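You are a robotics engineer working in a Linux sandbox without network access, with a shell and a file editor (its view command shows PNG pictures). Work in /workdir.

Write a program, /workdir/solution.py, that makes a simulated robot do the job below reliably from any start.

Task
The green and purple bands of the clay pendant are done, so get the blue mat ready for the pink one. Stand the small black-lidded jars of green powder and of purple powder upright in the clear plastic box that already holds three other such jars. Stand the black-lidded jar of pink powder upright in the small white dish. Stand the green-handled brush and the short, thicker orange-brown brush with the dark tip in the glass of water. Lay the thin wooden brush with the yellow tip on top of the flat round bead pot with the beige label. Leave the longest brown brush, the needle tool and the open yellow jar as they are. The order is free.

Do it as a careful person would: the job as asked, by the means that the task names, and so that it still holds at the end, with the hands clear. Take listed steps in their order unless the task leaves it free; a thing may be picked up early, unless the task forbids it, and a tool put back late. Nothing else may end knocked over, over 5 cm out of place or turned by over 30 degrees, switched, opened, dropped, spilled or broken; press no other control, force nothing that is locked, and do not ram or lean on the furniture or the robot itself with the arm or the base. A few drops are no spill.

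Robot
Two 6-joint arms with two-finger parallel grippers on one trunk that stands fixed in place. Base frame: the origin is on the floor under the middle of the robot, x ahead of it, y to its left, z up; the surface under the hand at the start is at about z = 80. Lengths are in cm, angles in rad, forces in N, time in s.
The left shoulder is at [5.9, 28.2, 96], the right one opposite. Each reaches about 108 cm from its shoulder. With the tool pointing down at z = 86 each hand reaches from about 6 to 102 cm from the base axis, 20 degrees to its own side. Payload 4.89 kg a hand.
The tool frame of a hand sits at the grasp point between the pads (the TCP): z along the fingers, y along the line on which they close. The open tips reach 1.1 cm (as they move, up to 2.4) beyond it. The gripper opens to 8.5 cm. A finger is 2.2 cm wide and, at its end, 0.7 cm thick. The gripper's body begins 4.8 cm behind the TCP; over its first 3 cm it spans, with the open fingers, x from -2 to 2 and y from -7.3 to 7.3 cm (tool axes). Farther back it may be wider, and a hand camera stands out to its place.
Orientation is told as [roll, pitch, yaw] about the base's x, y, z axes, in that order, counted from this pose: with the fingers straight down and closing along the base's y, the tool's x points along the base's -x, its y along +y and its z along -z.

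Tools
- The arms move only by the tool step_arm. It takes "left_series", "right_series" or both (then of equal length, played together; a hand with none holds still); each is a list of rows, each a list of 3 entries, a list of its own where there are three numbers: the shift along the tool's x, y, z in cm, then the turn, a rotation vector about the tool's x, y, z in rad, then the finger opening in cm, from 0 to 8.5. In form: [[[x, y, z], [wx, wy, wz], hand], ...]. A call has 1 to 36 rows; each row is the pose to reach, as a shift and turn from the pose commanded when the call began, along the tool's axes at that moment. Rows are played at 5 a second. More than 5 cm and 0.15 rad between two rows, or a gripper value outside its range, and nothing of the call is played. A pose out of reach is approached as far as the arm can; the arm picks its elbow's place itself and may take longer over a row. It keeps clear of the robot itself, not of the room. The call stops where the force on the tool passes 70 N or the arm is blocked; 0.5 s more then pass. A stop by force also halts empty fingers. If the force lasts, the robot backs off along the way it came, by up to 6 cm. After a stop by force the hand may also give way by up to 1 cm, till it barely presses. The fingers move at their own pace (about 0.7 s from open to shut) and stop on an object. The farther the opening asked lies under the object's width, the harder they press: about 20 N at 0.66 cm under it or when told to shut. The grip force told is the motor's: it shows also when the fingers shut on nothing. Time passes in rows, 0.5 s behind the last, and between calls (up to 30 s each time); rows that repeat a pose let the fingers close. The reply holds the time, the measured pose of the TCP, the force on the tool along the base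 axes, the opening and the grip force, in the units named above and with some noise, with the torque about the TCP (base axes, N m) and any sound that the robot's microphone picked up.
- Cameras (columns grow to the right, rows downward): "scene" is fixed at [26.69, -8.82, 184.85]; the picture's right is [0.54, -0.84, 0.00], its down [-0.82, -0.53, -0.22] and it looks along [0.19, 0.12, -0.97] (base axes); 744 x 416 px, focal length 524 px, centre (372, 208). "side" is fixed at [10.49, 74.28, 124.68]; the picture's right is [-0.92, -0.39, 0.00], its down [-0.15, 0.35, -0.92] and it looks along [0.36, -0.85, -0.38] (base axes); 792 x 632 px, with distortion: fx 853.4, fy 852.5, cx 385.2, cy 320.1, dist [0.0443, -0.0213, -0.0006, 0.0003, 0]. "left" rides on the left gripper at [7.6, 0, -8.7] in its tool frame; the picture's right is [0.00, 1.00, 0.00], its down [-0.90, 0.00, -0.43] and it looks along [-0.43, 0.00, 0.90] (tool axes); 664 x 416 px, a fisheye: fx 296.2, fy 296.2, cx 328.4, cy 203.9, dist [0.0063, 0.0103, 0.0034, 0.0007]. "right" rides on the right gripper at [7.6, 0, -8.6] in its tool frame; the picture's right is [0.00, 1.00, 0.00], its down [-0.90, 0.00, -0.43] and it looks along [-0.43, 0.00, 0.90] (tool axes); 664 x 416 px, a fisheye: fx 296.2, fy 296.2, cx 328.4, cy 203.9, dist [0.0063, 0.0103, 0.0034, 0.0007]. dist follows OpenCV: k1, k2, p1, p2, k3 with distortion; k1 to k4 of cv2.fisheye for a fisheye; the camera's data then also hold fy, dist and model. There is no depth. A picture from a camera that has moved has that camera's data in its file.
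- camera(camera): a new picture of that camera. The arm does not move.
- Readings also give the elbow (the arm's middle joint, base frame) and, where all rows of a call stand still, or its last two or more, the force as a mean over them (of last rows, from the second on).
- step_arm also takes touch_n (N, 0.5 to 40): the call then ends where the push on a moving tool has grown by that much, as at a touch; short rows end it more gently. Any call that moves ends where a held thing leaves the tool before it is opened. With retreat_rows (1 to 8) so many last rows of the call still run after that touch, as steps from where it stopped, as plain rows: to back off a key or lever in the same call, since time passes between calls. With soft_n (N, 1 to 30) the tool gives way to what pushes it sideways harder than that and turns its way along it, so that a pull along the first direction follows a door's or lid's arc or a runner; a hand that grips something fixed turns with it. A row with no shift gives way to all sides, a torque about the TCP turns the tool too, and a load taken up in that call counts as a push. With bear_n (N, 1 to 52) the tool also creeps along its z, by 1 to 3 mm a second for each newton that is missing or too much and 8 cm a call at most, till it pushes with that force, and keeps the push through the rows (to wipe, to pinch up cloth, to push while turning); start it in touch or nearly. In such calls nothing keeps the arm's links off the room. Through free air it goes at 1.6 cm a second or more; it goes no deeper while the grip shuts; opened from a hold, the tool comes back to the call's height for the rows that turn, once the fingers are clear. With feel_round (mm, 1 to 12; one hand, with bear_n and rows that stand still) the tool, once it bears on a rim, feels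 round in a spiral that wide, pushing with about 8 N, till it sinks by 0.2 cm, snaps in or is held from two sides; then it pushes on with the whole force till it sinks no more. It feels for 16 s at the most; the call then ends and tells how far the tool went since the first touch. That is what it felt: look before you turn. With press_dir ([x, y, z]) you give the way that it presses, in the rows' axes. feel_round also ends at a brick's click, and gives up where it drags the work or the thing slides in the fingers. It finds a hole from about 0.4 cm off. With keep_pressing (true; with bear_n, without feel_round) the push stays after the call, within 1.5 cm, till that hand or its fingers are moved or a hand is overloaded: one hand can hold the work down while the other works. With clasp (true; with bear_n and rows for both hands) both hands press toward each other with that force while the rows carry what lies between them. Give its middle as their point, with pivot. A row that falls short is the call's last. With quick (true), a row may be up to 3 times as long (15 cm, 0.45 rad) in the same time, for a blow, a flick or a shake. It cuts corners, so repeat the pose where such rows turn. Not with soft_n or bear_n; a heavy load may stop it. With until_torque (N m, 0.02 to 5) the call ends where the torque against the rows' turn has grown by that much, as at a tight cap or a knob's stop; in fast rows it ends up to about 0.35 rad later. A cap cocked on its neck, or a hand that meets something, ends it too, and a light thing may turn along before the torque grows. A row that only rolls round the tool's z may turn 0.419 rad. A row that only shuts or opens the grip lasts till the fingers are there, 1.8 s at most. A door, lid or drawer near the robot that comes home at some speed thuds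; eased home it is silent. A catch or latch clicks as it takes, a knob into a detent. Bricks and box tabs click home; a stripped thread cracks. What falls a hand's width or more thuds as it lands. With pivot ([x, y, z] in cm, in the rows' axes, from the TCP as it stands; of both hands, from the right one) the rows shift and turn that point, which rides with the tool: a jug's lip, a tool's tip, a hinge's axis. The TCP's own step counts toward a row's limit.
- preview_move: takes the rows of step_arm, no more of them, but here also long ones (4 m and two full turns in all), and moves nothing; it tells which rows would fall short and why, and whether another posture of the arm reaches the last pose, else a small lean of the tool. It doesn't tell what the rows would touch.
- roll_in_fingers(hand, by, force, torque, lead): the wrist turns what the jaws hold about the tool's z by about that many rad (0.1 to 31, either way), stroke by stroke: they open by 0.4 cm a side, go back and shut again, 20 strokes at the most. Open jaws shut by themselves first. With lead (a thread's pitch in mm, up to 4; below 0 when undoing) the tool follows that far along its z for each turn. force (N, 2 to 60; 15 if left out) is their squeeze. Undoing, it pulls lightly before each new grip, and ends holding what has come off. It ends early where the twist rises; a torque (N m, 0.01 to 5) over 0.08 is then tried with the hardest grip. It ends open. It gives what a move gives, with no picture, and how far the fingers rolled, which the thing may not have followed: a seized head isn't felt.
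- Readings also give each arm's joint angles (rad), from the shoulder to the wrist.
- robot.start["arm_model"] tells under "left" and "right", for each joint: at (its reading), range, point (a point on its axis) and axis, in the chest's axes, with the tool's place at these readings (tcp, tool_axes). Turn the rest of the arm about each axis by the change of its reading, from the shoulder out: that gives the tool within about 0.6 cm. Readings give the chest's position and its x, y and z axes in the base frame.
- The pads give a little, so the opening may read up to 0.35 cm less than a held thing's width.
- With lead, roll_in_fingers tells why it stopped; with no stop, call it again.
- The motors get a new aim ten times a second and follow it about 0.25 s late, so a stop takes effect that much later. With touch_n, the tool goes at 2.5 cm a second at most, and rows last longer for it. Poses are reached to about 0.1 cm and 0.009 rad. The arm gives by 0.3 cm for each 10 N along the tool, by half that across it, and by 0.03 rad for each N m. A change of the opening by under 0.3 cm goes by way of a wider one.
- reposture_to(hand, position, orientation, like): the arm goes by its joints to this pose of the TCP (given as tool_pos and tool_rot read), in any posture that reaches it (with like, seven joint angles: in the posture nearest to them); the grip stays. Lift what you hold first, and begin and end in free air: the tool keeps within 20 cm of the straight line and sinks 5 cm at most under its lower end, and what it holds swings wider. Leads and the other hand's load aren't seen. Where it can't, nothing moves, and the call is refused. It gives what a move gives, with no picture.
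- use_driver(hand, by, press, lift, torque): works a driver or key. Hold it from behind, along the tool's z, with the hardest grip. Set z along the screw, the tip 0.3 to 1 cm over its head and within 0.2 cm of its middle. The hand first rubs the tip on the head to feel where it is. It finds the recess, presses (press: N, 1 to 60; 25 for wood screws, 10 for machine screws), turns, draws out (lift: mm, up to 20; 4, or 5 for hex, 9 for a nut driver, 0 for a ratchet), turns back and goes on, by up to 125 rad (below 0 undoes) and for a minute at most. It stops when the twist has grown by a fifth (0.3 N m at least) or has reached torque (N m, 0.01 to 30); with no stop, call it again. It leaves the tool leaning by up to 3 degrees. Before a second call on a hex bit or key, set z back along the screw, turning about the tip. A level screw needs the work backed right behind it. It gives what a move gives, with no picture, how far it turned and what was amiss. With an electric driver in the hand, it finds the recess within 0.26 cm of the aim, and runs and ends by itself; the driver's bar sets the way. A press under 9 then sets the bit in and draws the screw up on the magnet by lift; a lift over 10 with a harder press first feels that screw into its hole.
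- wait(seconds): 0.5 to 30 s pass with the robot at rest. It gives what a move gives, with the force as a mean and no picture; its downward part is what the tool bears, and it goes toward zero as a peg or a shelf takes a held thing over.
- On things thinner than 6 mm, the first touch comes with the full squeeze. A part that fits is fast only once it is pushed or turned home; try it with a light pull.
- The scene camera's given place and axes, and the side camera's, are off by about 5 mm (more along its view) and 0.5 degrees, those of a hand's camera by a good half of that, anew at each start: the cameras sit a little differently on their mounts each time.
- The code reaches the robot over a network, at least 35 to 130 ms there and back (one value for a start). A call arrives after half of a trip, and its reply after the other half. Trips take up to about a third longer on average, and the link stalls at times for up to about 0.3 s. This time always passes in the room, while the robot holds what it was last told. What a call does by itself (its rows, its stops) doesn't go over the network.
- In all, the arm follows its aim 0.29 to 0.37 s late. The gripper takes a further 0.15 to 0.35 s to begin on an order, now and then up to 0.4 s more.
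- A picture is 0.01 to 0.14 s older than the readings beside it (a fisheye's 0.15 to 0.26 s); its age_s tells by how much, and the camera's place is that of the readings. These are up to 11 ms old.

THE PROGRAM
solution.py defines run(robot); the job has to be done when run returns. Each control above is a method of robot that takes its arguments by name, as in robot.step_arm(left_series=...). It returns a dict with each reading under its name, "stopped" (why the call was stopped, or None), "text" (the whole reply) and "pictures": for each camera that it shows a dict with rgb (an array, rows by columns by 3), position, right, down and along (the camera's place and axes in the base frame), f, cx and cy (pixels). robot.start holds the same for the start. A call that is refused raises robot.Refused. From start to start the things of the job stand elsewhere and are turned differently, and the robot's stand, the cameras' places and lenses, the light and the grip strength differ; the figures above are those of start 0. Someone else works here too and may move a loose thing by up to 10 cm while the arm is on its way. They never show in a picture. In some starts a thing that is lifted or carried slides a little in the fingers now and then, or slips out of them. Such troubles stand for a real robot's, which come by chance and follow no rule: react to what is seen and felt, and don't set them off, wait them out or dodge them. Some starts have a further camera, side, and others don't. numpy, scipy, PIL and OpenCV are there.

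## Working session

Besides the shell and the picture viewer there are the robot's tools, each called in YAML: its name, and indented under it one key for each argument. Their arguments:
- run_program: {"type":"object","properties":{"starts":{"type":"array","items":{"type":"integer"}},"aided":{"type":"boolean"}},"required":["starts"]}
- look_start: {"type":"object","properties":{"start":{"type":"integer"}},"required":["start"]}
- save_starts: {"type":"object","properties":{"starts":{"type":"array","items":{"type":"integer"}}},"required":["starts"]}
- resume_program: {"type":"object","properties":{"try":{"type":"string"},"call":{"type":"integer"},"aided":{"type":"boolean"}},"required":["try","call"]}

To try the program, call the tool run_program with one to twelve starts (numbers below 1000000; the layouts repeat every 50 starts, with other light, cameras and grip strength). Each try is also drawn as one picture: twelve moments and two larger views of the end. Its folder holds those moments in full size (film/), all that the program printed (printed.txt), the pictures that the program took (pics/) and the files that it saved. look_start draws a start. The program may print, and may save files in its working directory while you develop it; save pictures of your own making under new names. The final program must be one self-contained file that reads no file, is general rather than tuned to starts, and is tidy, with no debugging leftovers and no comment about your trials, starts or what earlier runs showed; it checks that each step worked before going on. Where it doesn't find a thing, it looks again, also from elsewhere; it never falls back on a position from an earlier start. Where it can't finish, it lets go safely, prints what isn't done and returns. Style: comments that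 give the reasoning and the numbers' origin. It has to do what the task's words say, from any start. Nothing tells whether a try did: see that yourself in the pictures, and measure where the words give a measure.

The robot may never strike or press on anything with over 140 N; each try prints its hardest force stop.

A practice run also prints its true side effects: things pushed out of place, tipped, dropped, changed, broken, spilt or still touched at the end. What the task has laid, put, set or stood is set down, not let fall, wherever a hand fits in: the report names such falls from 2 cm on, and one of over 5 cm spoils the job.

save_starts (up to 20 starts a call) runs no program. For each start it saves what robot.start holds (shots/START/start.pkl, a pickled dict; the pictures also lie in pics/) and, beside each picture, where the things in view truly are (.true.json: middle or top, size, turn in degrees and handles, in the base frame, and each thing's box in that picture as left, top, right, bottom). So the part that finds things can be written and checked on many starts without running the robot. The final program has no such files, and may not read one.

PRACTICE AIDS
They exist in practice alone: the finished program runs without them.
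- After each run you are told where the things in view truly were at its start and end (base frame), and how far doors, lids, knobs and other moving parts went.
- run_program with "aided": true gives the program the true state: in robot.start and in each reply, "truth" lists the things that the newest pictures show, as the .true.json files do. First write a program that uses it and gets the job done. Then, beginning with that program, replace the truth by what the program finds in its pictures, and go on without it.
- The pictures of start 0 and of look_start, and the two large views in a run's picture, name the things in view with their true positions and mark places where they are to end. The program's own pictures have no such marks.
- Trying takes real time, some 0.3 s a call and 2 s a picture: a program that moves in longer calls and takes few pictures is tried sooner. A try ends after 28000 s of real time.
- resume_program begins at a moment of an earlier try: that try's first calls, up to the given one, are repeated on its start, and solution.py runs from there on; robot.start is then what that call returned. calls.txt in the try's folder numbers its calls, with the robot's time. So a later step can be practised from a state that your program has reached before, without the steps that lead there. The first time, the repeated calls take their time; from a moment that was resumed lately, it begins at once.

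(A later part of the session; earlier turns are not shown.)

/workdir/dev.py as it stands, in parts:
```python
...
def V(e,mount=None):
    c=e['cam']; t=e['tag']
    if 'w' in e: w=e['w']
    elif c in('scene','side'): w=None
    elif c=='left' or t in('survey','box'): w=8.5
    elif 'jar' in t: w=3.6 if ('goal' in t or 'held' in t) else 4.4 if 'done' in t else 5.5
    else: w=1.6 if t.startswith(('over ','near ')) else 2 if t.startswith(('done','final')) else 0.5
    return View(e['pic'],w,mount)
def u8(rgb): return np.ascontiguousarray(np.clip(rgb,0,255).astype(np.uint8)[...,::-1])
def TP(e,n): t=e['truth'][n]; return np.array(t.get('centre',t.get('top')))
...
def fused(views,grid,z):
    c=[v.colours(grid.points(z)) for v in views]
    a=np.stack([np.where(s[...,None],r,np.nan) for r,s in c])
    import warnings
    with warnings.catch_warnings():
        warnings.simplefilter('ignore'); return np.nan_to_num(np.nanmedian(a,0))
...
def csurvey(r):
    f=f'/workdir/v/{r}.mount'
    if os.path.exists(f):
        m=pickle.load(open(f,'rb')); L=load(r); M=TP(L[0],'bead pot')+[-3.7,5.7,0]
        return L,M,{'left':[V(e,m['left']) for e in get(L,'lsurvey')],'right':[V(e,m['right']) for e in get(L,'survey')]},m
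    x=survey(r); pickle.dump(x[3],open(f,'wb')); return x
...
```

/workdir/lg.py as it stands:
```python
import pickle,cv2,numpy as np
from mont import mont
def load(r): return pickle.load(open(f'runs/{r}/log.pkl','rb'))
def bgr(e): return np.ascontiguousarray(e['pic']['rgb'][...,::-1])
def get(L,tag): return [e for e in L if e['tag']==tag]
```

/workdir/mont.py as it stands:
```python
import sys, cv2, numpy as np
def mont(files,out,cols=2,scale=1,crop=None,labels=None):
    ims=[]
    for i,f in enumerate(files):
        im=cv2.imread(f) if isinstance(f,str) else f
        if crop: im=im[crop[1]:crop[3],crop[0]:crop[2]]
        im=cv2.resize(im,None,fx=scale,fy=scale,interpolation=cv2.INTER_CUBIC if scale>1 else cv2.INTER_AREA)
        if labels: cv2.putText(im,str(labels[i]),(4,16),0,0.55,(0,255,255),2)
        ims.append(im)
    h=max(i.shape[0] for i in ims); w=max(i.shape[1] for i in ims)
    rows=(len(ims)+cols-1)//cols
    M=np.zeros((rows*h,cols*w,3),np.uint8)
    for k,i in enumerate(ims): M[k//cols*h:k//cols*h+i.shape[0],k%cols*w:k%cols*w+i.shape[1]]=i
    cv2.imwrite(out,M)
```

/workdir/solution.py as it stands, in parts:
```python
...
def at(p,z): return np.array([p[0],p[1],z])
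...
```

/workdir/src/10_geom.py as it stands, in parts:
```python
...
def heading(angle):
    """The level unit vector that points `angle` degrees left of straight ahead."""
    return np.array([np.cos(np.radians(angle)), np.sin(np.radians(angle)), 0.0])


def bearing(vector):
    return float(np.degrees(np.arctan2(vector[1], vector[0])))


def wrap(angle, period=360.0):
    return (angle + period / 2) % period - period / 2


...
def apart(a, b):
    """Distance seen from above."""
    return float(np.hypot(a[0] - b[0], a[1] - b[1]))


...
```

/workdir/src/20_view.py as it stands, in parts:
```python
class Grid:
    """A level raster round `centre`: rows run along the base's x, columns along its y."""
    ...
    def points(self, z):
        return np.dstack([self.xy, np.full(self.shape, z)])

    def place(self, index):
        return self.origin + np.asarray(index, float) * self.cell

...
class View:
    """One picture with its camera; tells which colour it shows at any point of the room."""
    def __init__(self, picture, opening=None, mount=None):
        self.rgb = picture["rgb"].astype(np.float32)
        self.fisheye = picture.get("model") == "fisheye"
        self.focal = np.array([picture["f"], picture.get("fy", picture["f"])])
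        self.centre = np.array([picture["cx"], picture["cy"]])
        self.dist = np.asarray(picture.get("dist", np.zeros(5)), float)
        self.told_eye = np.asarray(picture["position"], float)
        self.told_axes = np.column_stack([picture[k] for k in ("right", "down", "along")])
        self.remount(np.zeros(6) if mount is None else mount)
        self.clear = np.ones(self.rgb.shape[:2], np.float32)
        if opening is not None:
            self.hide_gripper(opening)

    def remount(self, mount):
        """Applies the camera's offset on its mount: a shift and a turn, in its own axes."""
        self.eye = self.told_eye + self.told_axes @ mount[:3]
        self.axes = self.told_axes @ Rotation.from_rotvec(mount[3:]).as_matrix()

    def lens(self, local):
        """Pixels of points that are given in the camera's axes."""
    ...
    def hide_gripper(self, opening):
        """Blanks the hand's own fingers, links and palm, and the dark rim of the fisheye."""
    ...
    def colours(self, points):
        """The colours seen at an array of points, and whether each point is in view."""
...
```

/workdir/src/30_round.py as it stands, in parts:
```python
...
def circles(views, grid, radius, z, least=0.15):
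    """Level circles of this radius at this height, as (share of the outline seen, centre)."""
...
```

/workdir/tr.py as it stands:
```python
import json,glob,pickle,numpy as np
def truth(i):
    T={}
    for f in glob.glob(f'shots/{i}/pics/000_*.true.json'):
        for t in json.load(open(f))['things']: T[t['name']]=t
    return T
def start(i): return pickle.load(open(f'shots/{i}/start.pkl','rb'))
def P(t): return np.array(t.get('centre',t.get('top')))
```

View /workdir/v/a.png

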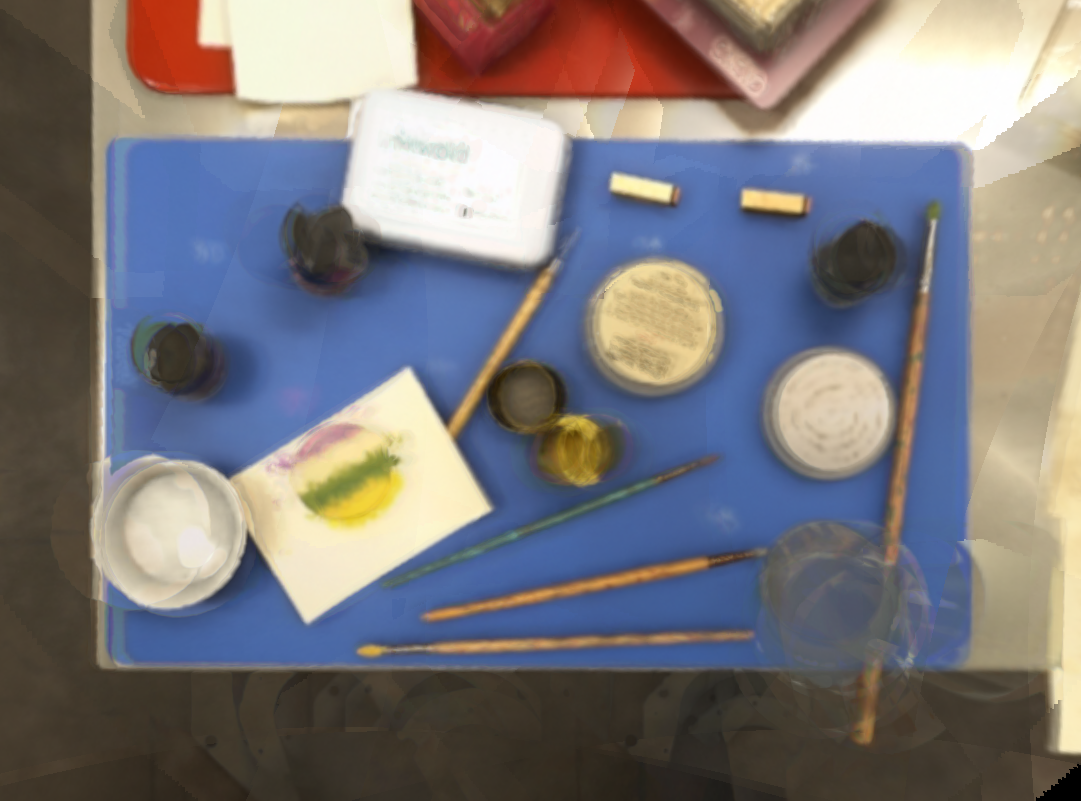

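View /workdir/v/b.png

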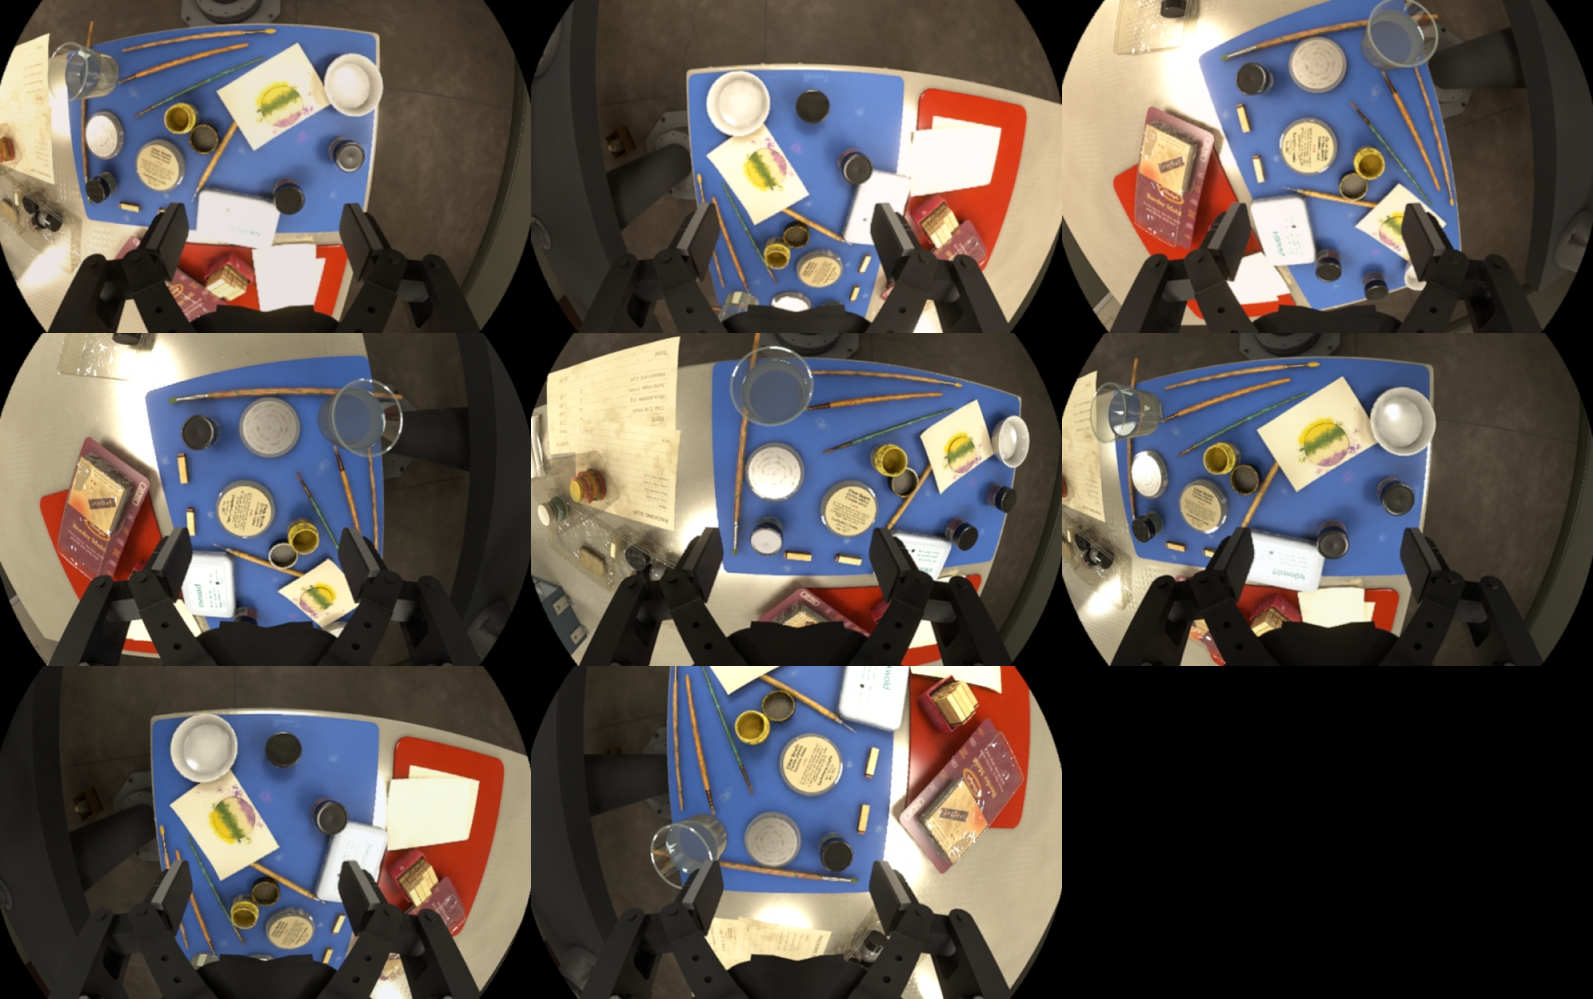

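```bash
cd /workdir && rm -f v/a.png v/b.png && cat > /tmp/t.py <<'E'
import sys; sys.path.insert(0,'/workdir')
from dev import *
ims=[];sc=[]
for r in ['005_start0','005_start1','005_start3','005_start7']:
    L,M,vs,m=csurvey(r)
    B=get(L,'box'); c=TP(B[0],'clear pigment box')
    views=[V(e,m['right']) for e in B]
    g=Grid(c,12,0.06)
    for v in views: ims.append(u8(v.colours(g.points(81.5))[0])[::-1,::-1].copy())
    ims.append(u8(fused(views,g,81.5))[::-1,::-1].copy())
    sc.append(bgr(get(L,'scene')[0]))
mont(ims,'v/a.png',4,1)
mont(sc,'v/b.png',2,1)
t=B[0]['truth']
for k,v in t.items():
    p=np.array(v.get('centre',v.get('top')))
    if np.linalg.norm((p-c)[:2])<22: print(k,p-[c[0],c[1],0],v.get('size'),v.get('yaw'),v.get('tilt'))
E
python /tmp/t.py
```

```text
green mica jar [-8.9 17.6 81.8] [3.5, 3.5, 3.3] 35.0 0
clear pigment box [ 0.   0.  80.1] [15.3, 11.3] -116.0 None
green mica jar lid [-8.9 17.6 83. ] [3.6, 3.6, 1.4] 35.0 0
gold mica jar lid [-5.1 -0.9 83. ] [3.6, 3.6, 1.4] -13.0 0
clay scrap [-14.7  -8.7  83.2] [4.2, 2.9, 0.7] -170.0 1
clear plastic bag [-15.1  -8.7  84.5] None None None
letter stamp [-5.5 21.1 80.5] [0.8, 0.8, 3.4] 174.0 90
copper mica jar lid [-1.2 -0.9 81.9] [3.6, 3.6, 1.4] -155.0 89
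silver mica jar [-2.   2.3 81.9] [3.5, 3.5, 3.3] 163.0 89
silver mica jar lid [-1.6  3.5 81.9] [3.6, 3.6, 1.4] 163.0 89
copper mica jar [-0.7 -2.  81.9] [3.5, 3.5, 3.3] -155.0 89
clear plastic box [ 0.   0.  81.8] [16.4, 12.4, 3.6] -116.0 0
```

View /workdir/v/a.png

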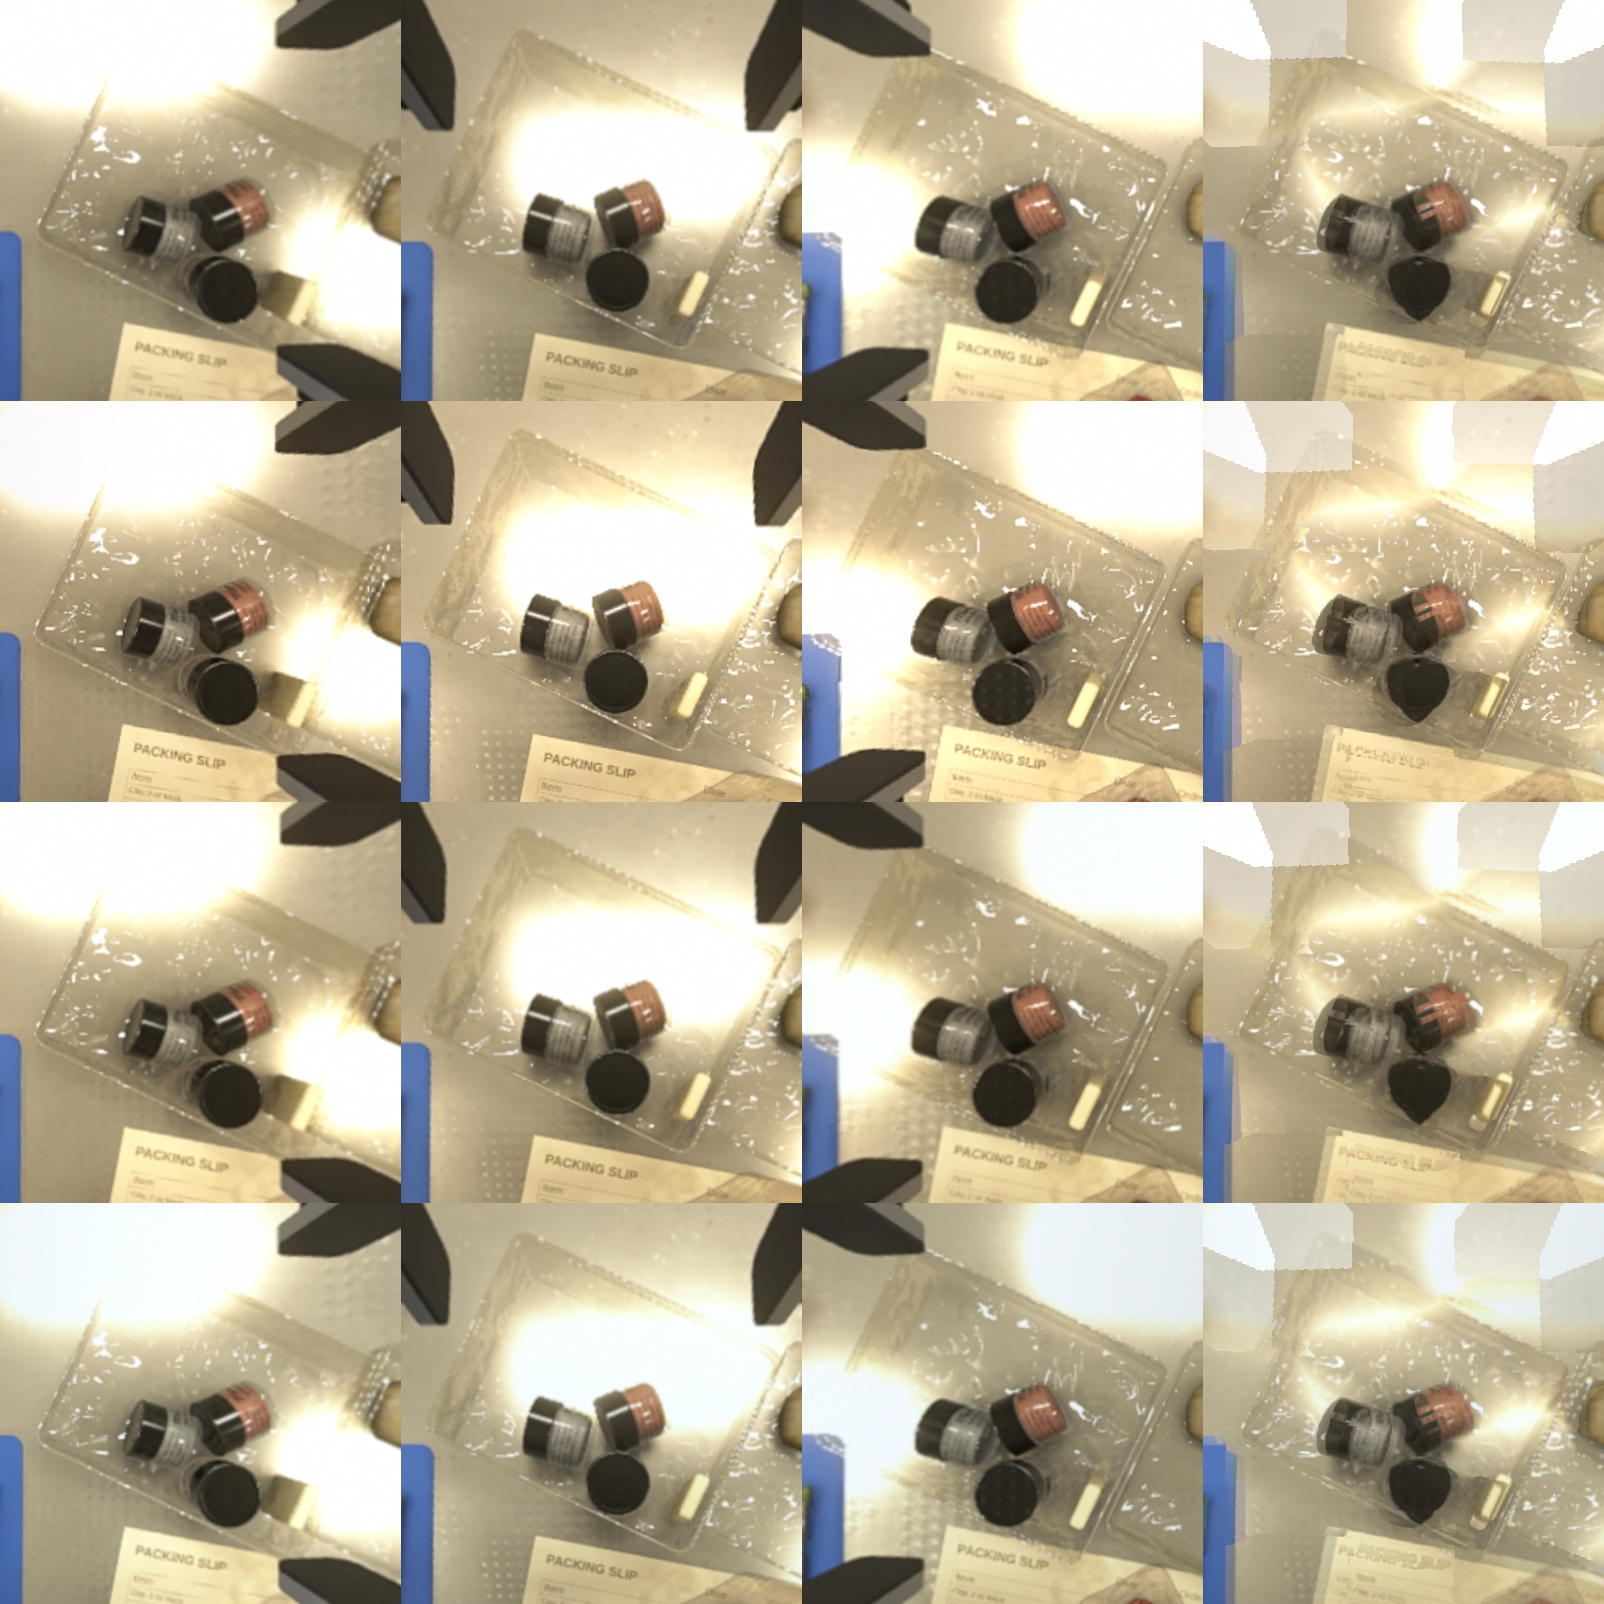

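View /workdir/v/b.png

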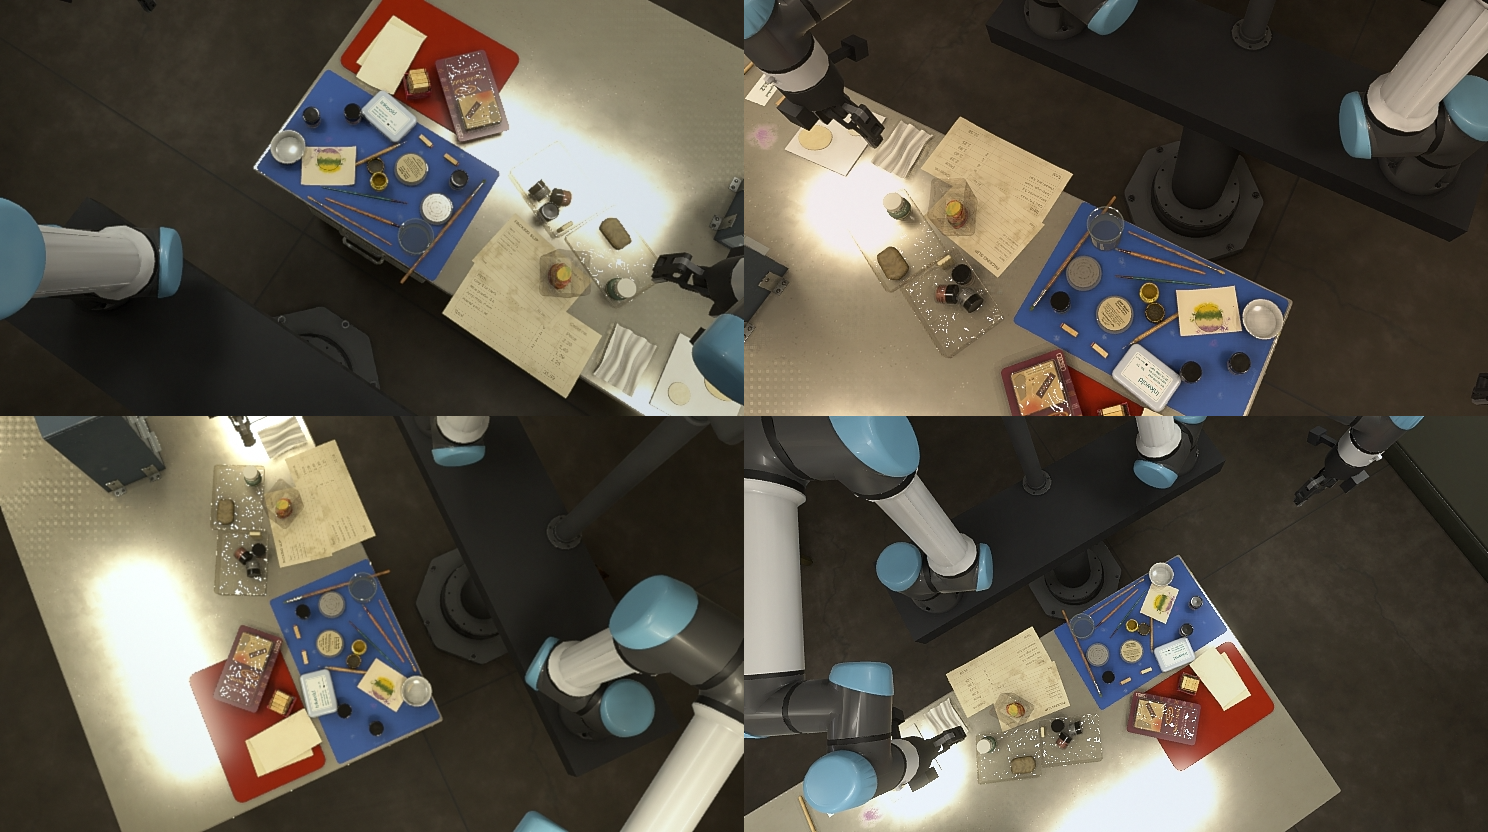

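```bash
cd /workdir && python - <<'E'
from tr import *
np.set_printoptions(precision=1,suppress=True,linewidth=200)
A=[];
for i in range(30):
    s=start(i); A.append(s['left_tool_pos']+s['right_tool_pos']+s['left_tool_rot']+s['right_tool_rot']+list(s['chest position']))
A=np.array(A); print(A.min(0)); print(A.max(0))
s=start(0); print([ (j['range']) for j in s['arm_model']['right']['joints']] if 'joints' in s['arm_model']['right'] else s['arm_model']['right'])
print(list(s.keys()))
import collections
D=collections.defaultdict(list)
for i in range(30):
    T=truth(i)
    if 'bead pot' not in T: print('no pot',i); continue
    for k,t in T.items(): D[k].append(list(P(t)-P(T['bead pot']))+[t.get('yaw') or 0])
for k,v in D.items():
    v=np.array(v); print(k,len(v),v.mean(0),np.ptp(v,axis=0))
E
```

```text
[ 48.4  20.7 102.   47.  -27.  102.2   0.    0.    0.    0.   -0.   -0.   -0.   -0.   96. ]
[ 69.8  48.  112.5  62.8  -6.5 112.5   0.    0.    0.    0.    0.    0.    0.    0.   96. ]
{'at': [0.14155, 0.20071, 0.0, 1.43728, 1.63799, 1.5708, 0.1419], 'range': [[-2.96706, 2.96706], [-1.65806, 1.95477], [0.0, 0.0], [0.03491, 2.86234], [-1.15192, 4.76475], [-2.96706, 2.96706], [-3.05433, 3.05433]], 'point': [[6.0, -42.0, 0.0], [4.05, -28.34, 0.0], [4.05, -28.34, 0.0], [14.29, -40.11, 41.65], [53.01, -34.59, 39.01], [51.22, -22.02, 39.01], [61.12, -20.61, 29.01]], 'axis': [[0.0, 0.0, 1.0], [-0.1412, 0.99, 0.0], [0.0, 0.0, 0.0], [-0.1412, 0.99, 0.0], [0.1412, -0.99, 0.0], [-0.99, -0.1412, 0.0], [0.0, 0.0, -1.0]], 'slides': [False, False, False, False, False, False, False], 'tcp': [61.12, -20.61, 14.81], 'tool_axes': [[-1.0, 0.0002, 0.0], [0.0002, 1.0, 0.0], [0.0, 0.0, -1.0]]}
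['stopped', 'text', 't', 'left_tool_pos', 'left_tool_rot', 'left_force', 'left_moment', 'left_width', 'left_grasp_force', 'left_joint angles', 'left_elbow', 'right_tool_pos', 'right_tool_rot', 'right_force', 'right_moment', 'right_width', 'right_grasp_force', 'right_joint angles', 'right_elbow', 'chest position', 'chest axes', 'pictures', 'arm_model']
green mica jar 30 [ 2.8 -9.6  1.1 35. ] [0.  0.1 0.  0. ]
clear pigment box 30 [  11.7  -27.2   -0.6 -116. ] [0.  0.1 0.  0. ]
purple mica jar 30 [-1.9 23.3  1.1 92. ] [0. 0. 0. 0.]
pink mica jar 30 [ 3.3 16.5  1.1 28. ] [0. 0. 0. 0.]
mixing dish 30 [-11.9  23.5   0.   -1.6] [  5.    5.4   1.  355. ]
thin paint brush 30 [ -9.8   5.1  -0.3 -69. ] [0. 0. 0. 0.]
water cup 30 [-12.7  -8.5  -0.1 -90. ] [0.  0.  0.1 0. ]
round paint brush 30 [-16.    4.9  -0.3  92. ] [0. 0. 0. 0.]
bead pot 30 [ 0.  0.  0. 67.] [0. 0. 0. 0.]
short paint brush 30 [-13.    2.9  -0.3 -79. ] [0. 0. 0. 0.]
gold mica jar lid 21 [  6.6 -28.1   2.3 -13. ] [0. 0. 0. 0.]
silver mica jar lid 8 [ 10.1 -23.7   1.2 163. ] [0. 0. 0. 0.]
silver mica jar 10 [  9.7 -24.9   1.2 163. ] [0. 0. 0. 0.]
purple mica jar lid 19 [-1.9 23.3  2.3 92. ] [0. 0. 0. 0.]
copper mica jar lid 5 [  10.5  -28.1    1.2 -155. ] [0. 0. 0. 0.]
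gold mica jar 6 [  6.6 -28.1   1.1 -13. ] [0. 0. 0. 0.]
pink mica jar lid 13 [ 3.3 16.5  2.3 28. ] [0. 0. 0. 0.]
oval clay pendant 6 [ -7.2  15.7  -0.4 -59.5] [0.2 0.1 0.  3. ]
paper scrap 4 [-8.5 14.9 -0.4  0. ] [0. 0. 0. 0.]
brush water glass 8 [-12.7  -8.4   3.2 -90. ] [0. 0. 0. 0.]
clay scrap 10 [ -3.3 -36.1   3.3 -45.6] [  0.4   0.3   1.4 338. ]
clear plastic bag 9 [ -3.4 -35.9   3.8   0. ] [0. 0. 0. 0.]
green mica jar lid 20 [ 2.8 -9.6  2.3 35. ] [0.  0.1 0.  0. ]
plain card 2 [20.1 17.5 -0.1  0. ] [2.1 1.  0.3 0. ]
letter stamp 2 [11.3  1.1  2.1 17.5] [ 10.2  14.4   4.6 313. ]
long paint brush 7 [ -7.3 -12.4  -0.2  -7. ] [0. 0. 0. 0.]
glitter pot lid 8 [ -4.3  -8.8   0.2 -70. ] [0.  0.1 0.  0. ]
black ink pad lid 1 [   7.3   10.     0.5 -101. ] [0. 0. 0. 0.]
needle tool 1 [ -0.4   7.2  -0.2 -32. ] [0. 0. 0. 0.]
glitter pot 3 [ -4.3  -8.8  -0.1 -70. ] [0. 0. 0. 0.]
```

```bash
cd /workdir && cat > src/32_colour.py <<'E'
def middle(values, seen):
    """The median over the views (the first axis) that see each point; 0 where none does."""
    seen = np.broadcast_to(seen.reshape(seen.shape + (1,) * (values.ndim - seen.ndim)), values.shape)
    ranked, count = np.sort(np.where(seen, values, np.inf), 0), seen.sum(0, keepdims=True)
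    low, high = (np.take_along_axis(ranked, np.maximum(i, 0), 0)[0]
                 for i in ((count - 1) // 2, count // 2))
    return np.where(count[0] > 0, (low + high) / 2, 0).astype(np.float32)


def tints_at(views, points):
    """The balanced tints of an array of points in each view, and which views see them."""
    shots = [view.colours(points) for view in views]
    return (np.stack([tints(rgb) + view.balance for view, (rgb, _) in zip(views, shots)]),
            np.stack([seen for _, seen in shots]))


def fuse(views, points):
    """The tints that the views agree on, and whether any of them sees the point."""
    shades, seen = tints_at(views, points)
    return middle(shades, seen), seen.any(0)


def disc(centre, radius, cell=0.2):
    """Points that cover a level disc."""
    offset = Grid((0, 0), radius, cell).points(0.0).reshape(-1, 3)
    return centre + offset[np.linalg.norm(offset, axis=1) <= radius]
E
cat > src/15_tint.py <<'E'
WARM, GREEN, ROSY, BRIGHT = range(4)
MAT_TINT = np.array([-0.65, -0.12, -0.26, 0.0], np.float32)  # measured; brightness counts from it


def tints(rgb):
    """Log colour ratios, which do not depend on exposure, and the log brightness.

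    warm: red over blue (wood +0.8); green: green over red and blue; rosy: red over green.
    """
    red, green, blue = np.moveaxis(np.log(rgb + 8.0), -1, 0)
    return np.stack([red - blue, 2 * green - red - blue, red - green, (red + green + blue) / 3], -1)


def mat_blue(shades):
    """The mat's blue; the caps on the robot's joints are greener (+0.25)."""
    return (shades[..., WARM] < -0.4) & (shades[..., GREEN] < 0.06)
E
python - <<'E'
import re
p='/workdir/src/20_view.py'; s=open(p).read()
s=s.replace("""            self.hide_gripper(opening)

""","""            self.hide_gripper(opening)
        # The mat serves as a grey card, which takes out exposure and colour cast.
        shades = tints(self.rgb[::4, ::4])
        card = shades[mat_blue(shades)]
        self.balance = (MAT_TINT - np.median(card, 0) if len(card) > 150
                        else np.array([0, 0, 0, -4.8], np.float32))

""")
open(p,'w').write(s)
E
cat > src/35_stick.py <<'E'
BRUSH_LEVEL = BENCH + 0.3  # the axis of a brush that lies on the mat
FLANK = 0.65  # this far from its axis one is beside even the thickest handle (0.7 cm)

# Each brush from butt to tip, measured in the pictures: (length, tint, weight) of each part.
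# The handles are much alike, so the parts near the tip count for more. The long brush and the
# needle tool are listed so that they are told from the others rather than taken for them.
BRUSHES = {
    "green brush": [(14.7, (-0.15, 0.27, -0.17, -0.1), 1), (3.5, (0.15, 0.0, 0.1, -0.25), 2)],
    "short brush": [(14.6, (0.85, 0.2, 0.33, 0.1), 1), (2.4, (0.3, -0.1, 0.2, -0.5), 3),
                    (0.8, (-0.1, 0.0, 0.0, -0.1), 1)],
    "yellow-tipped brush": [(16.0, (0.5, 0.05, 0.22, 0.1), 1), (2.7, (0.05, 0.0, 0.03, 0.1), 1),
                            (1.3, (0.9, 0.55, 0.2, 0.2), 5)],
    "long brush": [(22.7, (0.65, 0.13, 0.25, 0.1), 1), (3.8, (0.05, 0.05, 0.0, 0.3), 1),
                   (1.3, (0.5, 0.6, -0.03, -0.1), 1)],
    "needle tool": [(11.0, (0.8, 0.3, 0.25, 0.3), 1)],
}


class Stick:
    """A straight brush: its tip, the unit vector from butt to tip, and its length."""

    def __init__(self, tip, along, length):
        self.tip, self.along, self.length = tip, along, length

    def behind_tip(self, distance):
        return self.tip - np.multiply.outer(distance, self.along)

    @property
    def centre(self):
        return self.behind_tip(self.length / 2)


def contrast(a, b):
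    return np.sqrt(np.square(a - b).sum(-1))


def standing_out(centre, one_side, other_side):
    """0 to 1: how far a tint differs from both its flanks, as on a stick and not at an edge."""
    return np.tanh(np.minimum(contrast(centre, one_side), contrast(centre, other_side)) / 0.6)


def strip(point, along, across, lengths, widths):
    return point + lengths[:, None, None] * along + widths[None, :, None] * across


def straighten(views, point, along, across, lengths, slack, swing):
    """The stick's axis within `slack` cm and `swing` degrees of a line, in the plane given.

    Returns how well it stands out over `lengths` (0 to 1), a point of it and its direction.
    """
    cell = 0.05
    flank = round(FLANK / cell)
    half = round((slack + np.abs(lengths).max() * np.tan(np.radians(swing))) / cell) + flank
    widths = np.arange(-half, half + 1) * cell
    shades, seen = fuse(views, strip(point, along, across, lengths, widths))
    parts = np.s_[:, flank:-flank], np.s_[:, :-2 * flank], np.s_[:, 2 * flank:]
    seen = np.all([seen[part] for part in parts], 0)
    ridge = ndimage.gaussian_filter1d(standing_out(*(shades[part] for part in parts)) * seen, 3, 1)
    offsets, slopes = np.meshgrid(np.arange(-slack, slack + 0.01, cell),
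                                  np.tan(np.radians(np.arange(-swing, swing + 0.01, 0.4))))
    columns = np.rint((offsets[..., None] + slopes[..., None] * lengths) / cell).astype(int)
    columns = np.clip(columns + half - flank, 0, ridge.shape[1] - 1)
    rows = np.arange(len(lengths))
    score = ridge[rows, columns].sum(-1) / np.maximum(seen[rows, columns].sum(-1), len(rows) / 2)
    best = np.unravel_index(score.argmax(), score.shape)
    direction = along + slopes[best] * across
    return float(score[best]), point + offsets[best] * across, direction / np.linalg.norm(direction)


def read_stick(views, point, along):
    """Slides each brush's pattern both ways along a line on the mat: {name: (fit, Stick)}.

    The fit is the weighted length, in cm, that looks more like the brush than like its flanks.
    """
    cell, beyond = 0.1, 15  # the line has to be bare for 1.5 cm beyond both ends
    lengths = np.arange(-300, 301) * cell
    widths = np.array([-FLANK, -0.06, 0.06, FLANK])
    shades, seen = fuse(views, strip(point, along, np.cross(UP, along), lengths, widths))
    centre, seen = shades[:, 1:3].mean(1), seen.all(1)
    visible = standing_out(centre, shades[:, 0], shades[:, 3]) * seen
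    fits = {}
    for name, parts in BRUSHES.items():
        counts = [round(length / cell) for length, _, _ in parts]
        pattern = np.repeat([tint for _, tint, _ in parts], counts, 0)
        weights = np.repeat([weight for _, _, weight in parts], counts)
        steps = np.arange(len(pattern))
        for way in (1, -1):
            butts = np.arange(beyond, len(lengths) - len(pattern) - beyond)[:, None]
            stands = visible[::way]
            likeness = np.exp(-0.5 * (contrast(centre[::way][butts + steps], pattern) / 0.45) ** 2)
            gain = (stands[butts + steps] * (0.4 + likeness) - 0.45 * seen[::way][butts + steps]) @ weights
            ends = np.r_[-beyond:0, len(pattern):len(pattern) + beyond]
            gain = (gain - 2 * stands[butts + ends].sum(1)) * cell
            tip = point + way * along * lengths[butts[gain.argmax(), 0] + len(pattern)]
            if name not in fits or gain.max() > fits[name][0]:
                fits[name] = float(gain.max()), Stick(tip, way * along, len(pattern) * cell)
    return fits


def find_lines(views, centre, half, most=8):
    """Thin straight things that lie on the bench, the plainest first, as (point, direction)."""
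    grid = Grid(centre, half, 0.15)
    shades, seen = fuse(views, grid.points(BRUSH_LEVEL))
    layers = np.dstack([shades, seen]).astype(np.float32)
    rod = Grid((0, 0), 6.0, grid.cell).xy  # 12 cm is most of any handle
    angles, scores = np.arange(0, 180, 2), []
    for angle in angles:
        across = heading(angle + 90)[:2]
        if angle % 10 == 0:  # the flanks change little with the angle
            shift = heading(angle + 94)[:2] * FLANK / grid.cell
            flanks = [np.roll(layers, np.rint(side * shift).astype(int), (0, 1)) for side in (1, -1)]
            ridge = standing_out(shades, *(f[..., :4] for f in flanks))
            ridge *= seen * flanks[0][..., 4] * flanks[1][..., 4]
        kernel = np.exp(-0.5 * (rod @ across / 0.12) ** 2) * (np.linalg.norm(rod, axis=2) < 6)
        scores.append(cv2.filter2D(ridge, -1, (kernel / kernel.sum()).astype(np.float32)))
    scores, lines = np.stack(scores), []
    while len(lines) < most and scores.max() > 0.4:
        turn, *index = np.unravel_index(scores.argmax(), scores.shape)
        along = heading(angles[turn])
        _, point, along = straighten(views, at(grid.place(index), BRUSH_LEVEL), along,
                                     np.cross(UP, along), np.arange(-7, 7, 0.2), 0.3, 3)
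        lines.append((point, along))
        offset = grid.points(BRUSH_LEVEL) - point
        same = (np.abs(offset @ np.cross(UP, along)) < 1.0) & (np.abs(offset @ along) < 16)
        scores[np.abs(wrap(angles - angles[turn], 180)) <= 14] *= ~same
    return lines
E
cat > /tmp/t.py <<'E'
import sys; sys.path.insert(0,'/workdir')
from dev import *
NM={'green brush':'thin paint brush','short brush':'short paint brush','yellow-tipped brush':'round paint brush','long brush':'long paint brush','needle tool':'needle tool'}
for r in ['005_start0','005_start1','005_start3','005_start7']:
    L,M,vs,m=csurvey(r)
    views=vs['left']+vs['right']; T=get(L,'survey')[-1]
    t=time.time(); lines=find_lines(views,M,(22,30)); print(r,time.time()-t)
    for p,a in lines:
        f=read_stick(views,p,a); n=max(f,key=lambda k:f[k][0]); s=f[n][1]
        tt=T['truth'].get(NM[n]); e=(s.centre-TP(T,NM[n])) if tt else np.zeros(3)
        print('  ',p[:2],round(bearing(a)),np.array([v[0] for v in f.values()]),n,'err along/lat',np.array([e@s.along,e@np.cross(UP,s.along)]),round(wrap(bearing(s.along)-tt['yaw']),1) if tt else None)
E
python /tmp/t.py
```

```text
005_start0 3.013014078140259
   [44.2   5.05] 101 [ 2.16 16.69  9.48  8.99  5.92] short brush err along/lat [0.06 0.1 ] 0.0
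   [41.35  6.7 ] 93 [ 2.14  9.68 19.25 11.75  3.57] yellow-tipped brush err along/lat [-0.01 -0.16] 0.6
   [ 53.35 -11.15] 173 [ 2.88  8.96 12.18 13.76  3.6 ] long brush err along/lat [0.17 0.1 ] -0.4
   [59.95 29.25] 1 [ 2.09  0.04  3.91  2.48 -0.1 ] yellow-tipped brush err along/lat [15.84 22.42] -91.0
   [56.8  8.8] 149 [-2.23  3.38  4.51  0.39  6.62] needle tool err along/lat [0.6 0. ] -178.6
   [48.25  4.75] 111 [14.02  2.91  0.86 -1.96 -2.7 ] green brush err along/lat [0.03 0.09] 0.0
   [68.65  6.1 ] 89 [ 0.05  5.76  3.65  2.13 -1.67] short brush err along/lat [-1.33 24.42] -12.0
   [40.2  22.75] 90 [ 6.43 -1.17  0.77 -0.72 -2.87] green brush err along/lat [13.72  7.26] 158.8
005_start1 2.6989121437072754
   [49.2   5.05] 101 [ 1.97 16.38  9.66  8.75  6.09] short brush err along/lat [0.16 0.1 ] 0.0
   [46.35  6.25] 93 [ 2.16 10.04 18.66 11.92  3.86] yellow-tipped brush err along/lat [-0.06 -0.14] 0.6
   [ 58.2  -11.15] 173 [ 2.69  8.78 12.13 13.59  3.24] long brush err along/lat [0.12 0.08] -0.4
   [65.25 29.3 ] 1 [ 2.43  0.17  4.36  2.19 -0.04] yellow-tipped brush err along/lat [15.69 22.6 ] -91.4
   [61.8  8.8] 149 [-2.38  2.71  4.43 -0.09  6.66] needle tool err along/lat [-0.5 -0. ] 1.4
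   [53.4  4.3] 111 [14.41  3.24  1.34 -2.04 -2.58] green brush err along/lat [-0.    0.07] 0.0
   [45.15 22.9 ] 90 [ 6.55 -1.27  1.53  0.89 -2.46] green brush err along/lat [ 2.73 -7.31] -21.2
   [45.6   6.84] 91 [ 0.3  -4.15 -2.89 -4.17 -3.  ] green brush err along/lat [0.76 6.8 ] 160.0
005_start3 2.553792953491211
   [44.35  3.85] 101 [ 1.96 16.37  9.58  8.71  6.16] short brush err along/lat [0.07 0.02] 0.0
   [41.35  4.3 ] 93 [ 1.7  10.17 17.59 12.41  3.9 ] yellow-tipped brush err along/lat [-0.   -0.05] 0.6
   [ 53.8 -11.3] 173 [ 2.8   9.   12.27 14.07  3.15] long brush err along/lat [0.13 0.01] -0.4
   [60.4  29.35] 0 [ 0.99 -0.72  5.38  8.79  0.39] long brush err along/lat [ 3.86 40.19] 6.8
   [56.8  8.8] 149 [-2.73  3.06  3.67  0.11  7.1 ] needle tool err along/lat [-0.5 -0. ] 1.0
   [48.4   4.15] 111 [14.46  3.72  1.73 -1.61 -2.43] green brush err along/lat [0.04 0.  ] 0.4
   [44.35 29.35] 0 [ 0.9  -1.09  4.49  8.22  0.18] long brush err along/lat [ 3.81 40.13] 6.8
   [68.8  5.5] 89 [-0.75  5.51  3.23  1.78 -1.86] short brush err along/lat [-1.16 24.59] -11.6
005_start7 2.75146222114563
   [39.2   0.05] 101 [ 1.8  16.53  9.47  9.19  6.03] short brush err along/lat [0.16 0.1 ] 0.0
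   [36.35  1.85] 93 [ 2.33  9.98 18.27 12.23  3.34] yellow-tipped brush err along/lat [-0.06 -0.17] 0.6
   [ 48.05 -16.15] 173 [ 2.82  8.76 12.33 13.72  3.2 ] long brush err along/lat [0.17 0.06] -0.4
   [54.95 24.2 ] 1 [ 2.65 -1.15  4.77  6.03 -0.13] long brush err along/lat [ -4.47 -39.89] -172.4
   [51.95  3.65] 149 [-2.19  2.64  4.44  0.22  6.29] needle tool err along/lat [0.39 0.05] -178.6
   [43.4 -0.7] 111 [14.47  3.32  1.12 -2.12 -2.55] green brush err along/lat [-0.    0.07] 0.0
   [35.6   2.89] 91 [ 0.54 -4.24 -3.47 -4.29 -2.74] green brush err along/lat [2.31 6.78] 160.0
   [63.6   1.25] 89 [-0.09  5.05  3.66  1.4  -1.75] short brush err along/lat [-1.18 24.37] -12.0
```

```bash
cd /workdir && cat > src/40_things.py <<'E'
JAR_RADIUS, JAR_HEIGHT = 1.8, 3.6
GLASS_FLOOR, DISH_FLOOR = BENCH + 0.5, BENCH + 0.4

# The plainest circle of each round thing: its radius, its height, and the share of it that has
# to show (clutter reaches about two thirds of that).
RINGS = {"jar": (1.75, BENCH + JAR_HEIGHT, 0.3), "dish": (3.55, BENCH + 2.7, 0.4),
         "glass": (3.3, BENCH + 7.6, 0.27), "bead pot": (3.0, BENCH + 1.35, 0.45)}

# The powders as they show through the side of a jar, under its lid (warm, green, rosy).
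POWDERS = {"green jar": (0.07, 0.13, -0.03), "purple jar": (-0.04, -0.18, 0.07),
           "pink jar": (0.14, -0.22, 0.17), "gold jar": (0.3, 0.09, 0.1),
           "yellow jar": (0.73, 0.44, 0.13)}


def find_mat(views):
    """The centre of the largest patch of mat blue, and the vector to the middle of a short side."""
    grid = Grid((60, 0), (50, 70), 0.4)
    shades, seen = tints_at(views, grid.points(BENCH))
    blue = ndimage.binary_opening((mat_blue(shades) & seen).any(0))
    patches, count = ndimage.label(ndimage.binary_closing(blue, iterations=4))
    if count == 0:
        return None
    cells = grid.xy[patches == 1 + np.bincount(patches.ravel())[1:].argmax()]
    centre, size, angle = cv2.minAreaRect(cells.astype(np.float32))
    if min(size) < 15:
        return None
    return at(centre, BENCH), heading(angle + 90 * np.argmax(size)) * max(size) / 2


def top_tint(views, centre, radius):
    shades, seen = fuse(views, disc(centre, radius))
    return np.median(shades[seen], 0) if seen.any() else MAT_TINT


def powder_tint(views, lid):
    """The tint of the band under a lid, from the views that see enough of the jar's side."""
    samples = []
    for view in views:
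        sight = view.eye - lid
        if apart(view.eye, lid) > np.tan(np.radians(18)) * sight[2]:
            band = np.array([lid + 1.7 * heading(bearing(sight) + turn) - depth * UP
                             for turn in range(-40, 41, 8) for depth in np.arange(2.0, 2.95, 0.15)])
            shades, seen = tints_at([view], band)
            samples.extend(shades[seen])
    return np.median(samples, 0)[:3] if len(samples) > 40 else None


def rings(views, kind, centre, half, lift=0.0):
    radius, z, least = RINGS[kind]
    return circles(views, Grid(centre, np.add(half, radius)), radius, z + lift, least)


def find_jars(views, centre, half, wanted):
    """The lids of upright jars by the names in `wanted`; each lid goes to one name at most."""
    lids = [(lid, powder_tint(views, lid)) for _, lid in rings(views, "jar", centre, half)
            if top_tint(views, lid, 1.3)[WARM] < 0.8]  # the open yellow jar is 1.5 from above
    lids = [(lid, tint) for lid, tint in lids if tint is not None]
    if not lids:
        return {}
    misfit = np.array([[contrast(tint, powder) for powder in POWDERS.values()] for _, tint in lids])
    names = list(POWDERS)
    return {names[column]: lids[row][0] for row, column in zip(*optimize.linear_sum_assignment(misfit ** 2))
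            if names[column] in wanted and misfit[row, column] < 0.2}


def find_round(views, kind, centre, half):
    """The dish, the glass or the bead pot within `half` of a place, or None."""
    for _, place in rings(views, kind, centre, half):
        tint = top_tint(views, place, 2.4)
        beige = tint[WARM] + tint[GREEN] > 0.45  # the bead pot has 0.65, the glitter pot 0.25
        if kind == "glass" or (tint[BRIGHT] > 0.1 and beige == (kind == "bead pot")):
            return place
    return None
E
cat > /tmp/t.py <<'E'
import sys; sys.path.insert(0,'/workdir')
from dev import *
from tr import *
E_=[]
for i in range(30):
    s=start(i); T=truth(i); M=P(T['bead pot'])+[-3.7,5.7,0]
    vs=[View(s['pictures']['scene'])]+[View(s['pictures'][h],8.5) for h in('left','right')]
    r=find_mat(vs); E_.append(np.r_[(r[0]-M)[:2],np.abs(r[1][:2])])
E_=np.array(E_); print(E_.min(0),E_.max(0))
for r in ['005_start0','005_start1','005_start3','005_start7']:
    L,M,vs,m=csurvey(r)
    views=vs['right']; T=get(L,'survey')[-1]
    t=time.time(); J=find_jars(views,M,(22,30),POWDERS); 
    for k,p in J.items():
        n=k.replace(' ',' mica '); print(k,(p-TP(T,n))[:2] if n in T['truth'] else p,powder_tint(views,p),top_tint(views,p,1.3))
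    for k,n in (('dish','mixing dish'),('glass','water cup'),('bead pot','bead pot')):
        p=find_round(views,k,M,(22,30)); print(k,p-TP(T,n),top_tint(views,p,2.4))
    print(time.time()-t)
E
python /tmp/t.py
```

```text
[-1.15 -0.7   0.   21.6 ] [ 0.82  0.32  0.3  22.4 ]
purple jar [-0.09 -0.17] [-0.03 -0.18  0.09] [ 0.29  0.13  0.08 -0.82]
green jar [-0.11  0.13] [ 0.06  0.13 -0.04] [ 0.24  0.09  0.07 -0.71]
pink jar [-0.24  0.07] [ 0.16 -0.2   0.18] [ 0.22  0.08  0.07 -0.52]
dish [ 0.12 -0.13  2.3 ] [0.2  0.09 0.06 0.58]
glass [0.17 0.19 7.1 ] [-0.04  0.03 -0.04 -0.12]
bead pot [-0.06  0.04  0.75] [0.46 0.24 0.12 0.47]
3.8415260314941406
purple jar [-0.1  -0.11] [-0.02 -0.15  0.09] [ 0.29  0.13  0.08 -0.8 ]
green jar [-0.11  0.16] [ 0.09  0.12 -0.01] [ 0.22  0.09  0.07 -0.67]
pink jar [-0.2   0.07] [ 0.16 -0.21  0.18] [ 0.2   0.08  0.07 -0.5 ]
dish [ 0.1 -0.1  2.3] [0.18 0.09 0.05 0.55]
glass [0.14 0.18 7.1 ] [-0.02  0.03 -0.03 -0.12]
bead pot [-0.04  0.04  0.75] [0.43 0.24 0.1  0.48]
2.6642723083496094
purple jar [-0.05 -0.08] [-0.06 -0.17  0.08] [ 0.31  0.13  0.08 -0.82]
green jar [-0.06  0.14] [ 0.08  0.1  -0.02] [ 0.22  0.09  0.06 -0.71]
pink jar [-0.07 -0.02] [ 0.16 -0.19  0.18] [ 0.18  0.08  0.06 -0.5 ]
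dish [ 0.05 -0.02  2.3 ] [0.19 0.09 0.05 0.53]
glass [-0.02  0.17  7.1 ] [-0.02  0.03 -0.03 -0.15]
bead pot [0.01 0.   0.75] [0.44 0.23 0.11 0.47]
3.429924964904785
purple jar [-0.13 -0.2 ] [-0.03 -0.17  0.07] [ 0.27  0.11  0.08 -0.81]
green jar [-0.14  0.14] [ 0.06  0.11 -0.02] [ 0.22  0.07  0.07 -0.64]
pink jar [-0.3   0.01] [ 0.14 -0.2   0.17] [ 0.21  0.06  0.08 -0.47]
gold jar [38.14 16.02 83.7 ] [0.14 0.07 0.04] [0.18 0.08 0.05 0.5 ]
dish [ 0.19 -0.04  2.3 ] [0.17 0.08 0.05 0.47]
glass [0.16 0.16 7.1 ] [-0.03  0.02 -0.03 -0.12]
bead pot [-0.09  0.04  0.75] [0.41 0.22 0.1  0.48]
3.06447434425354
```

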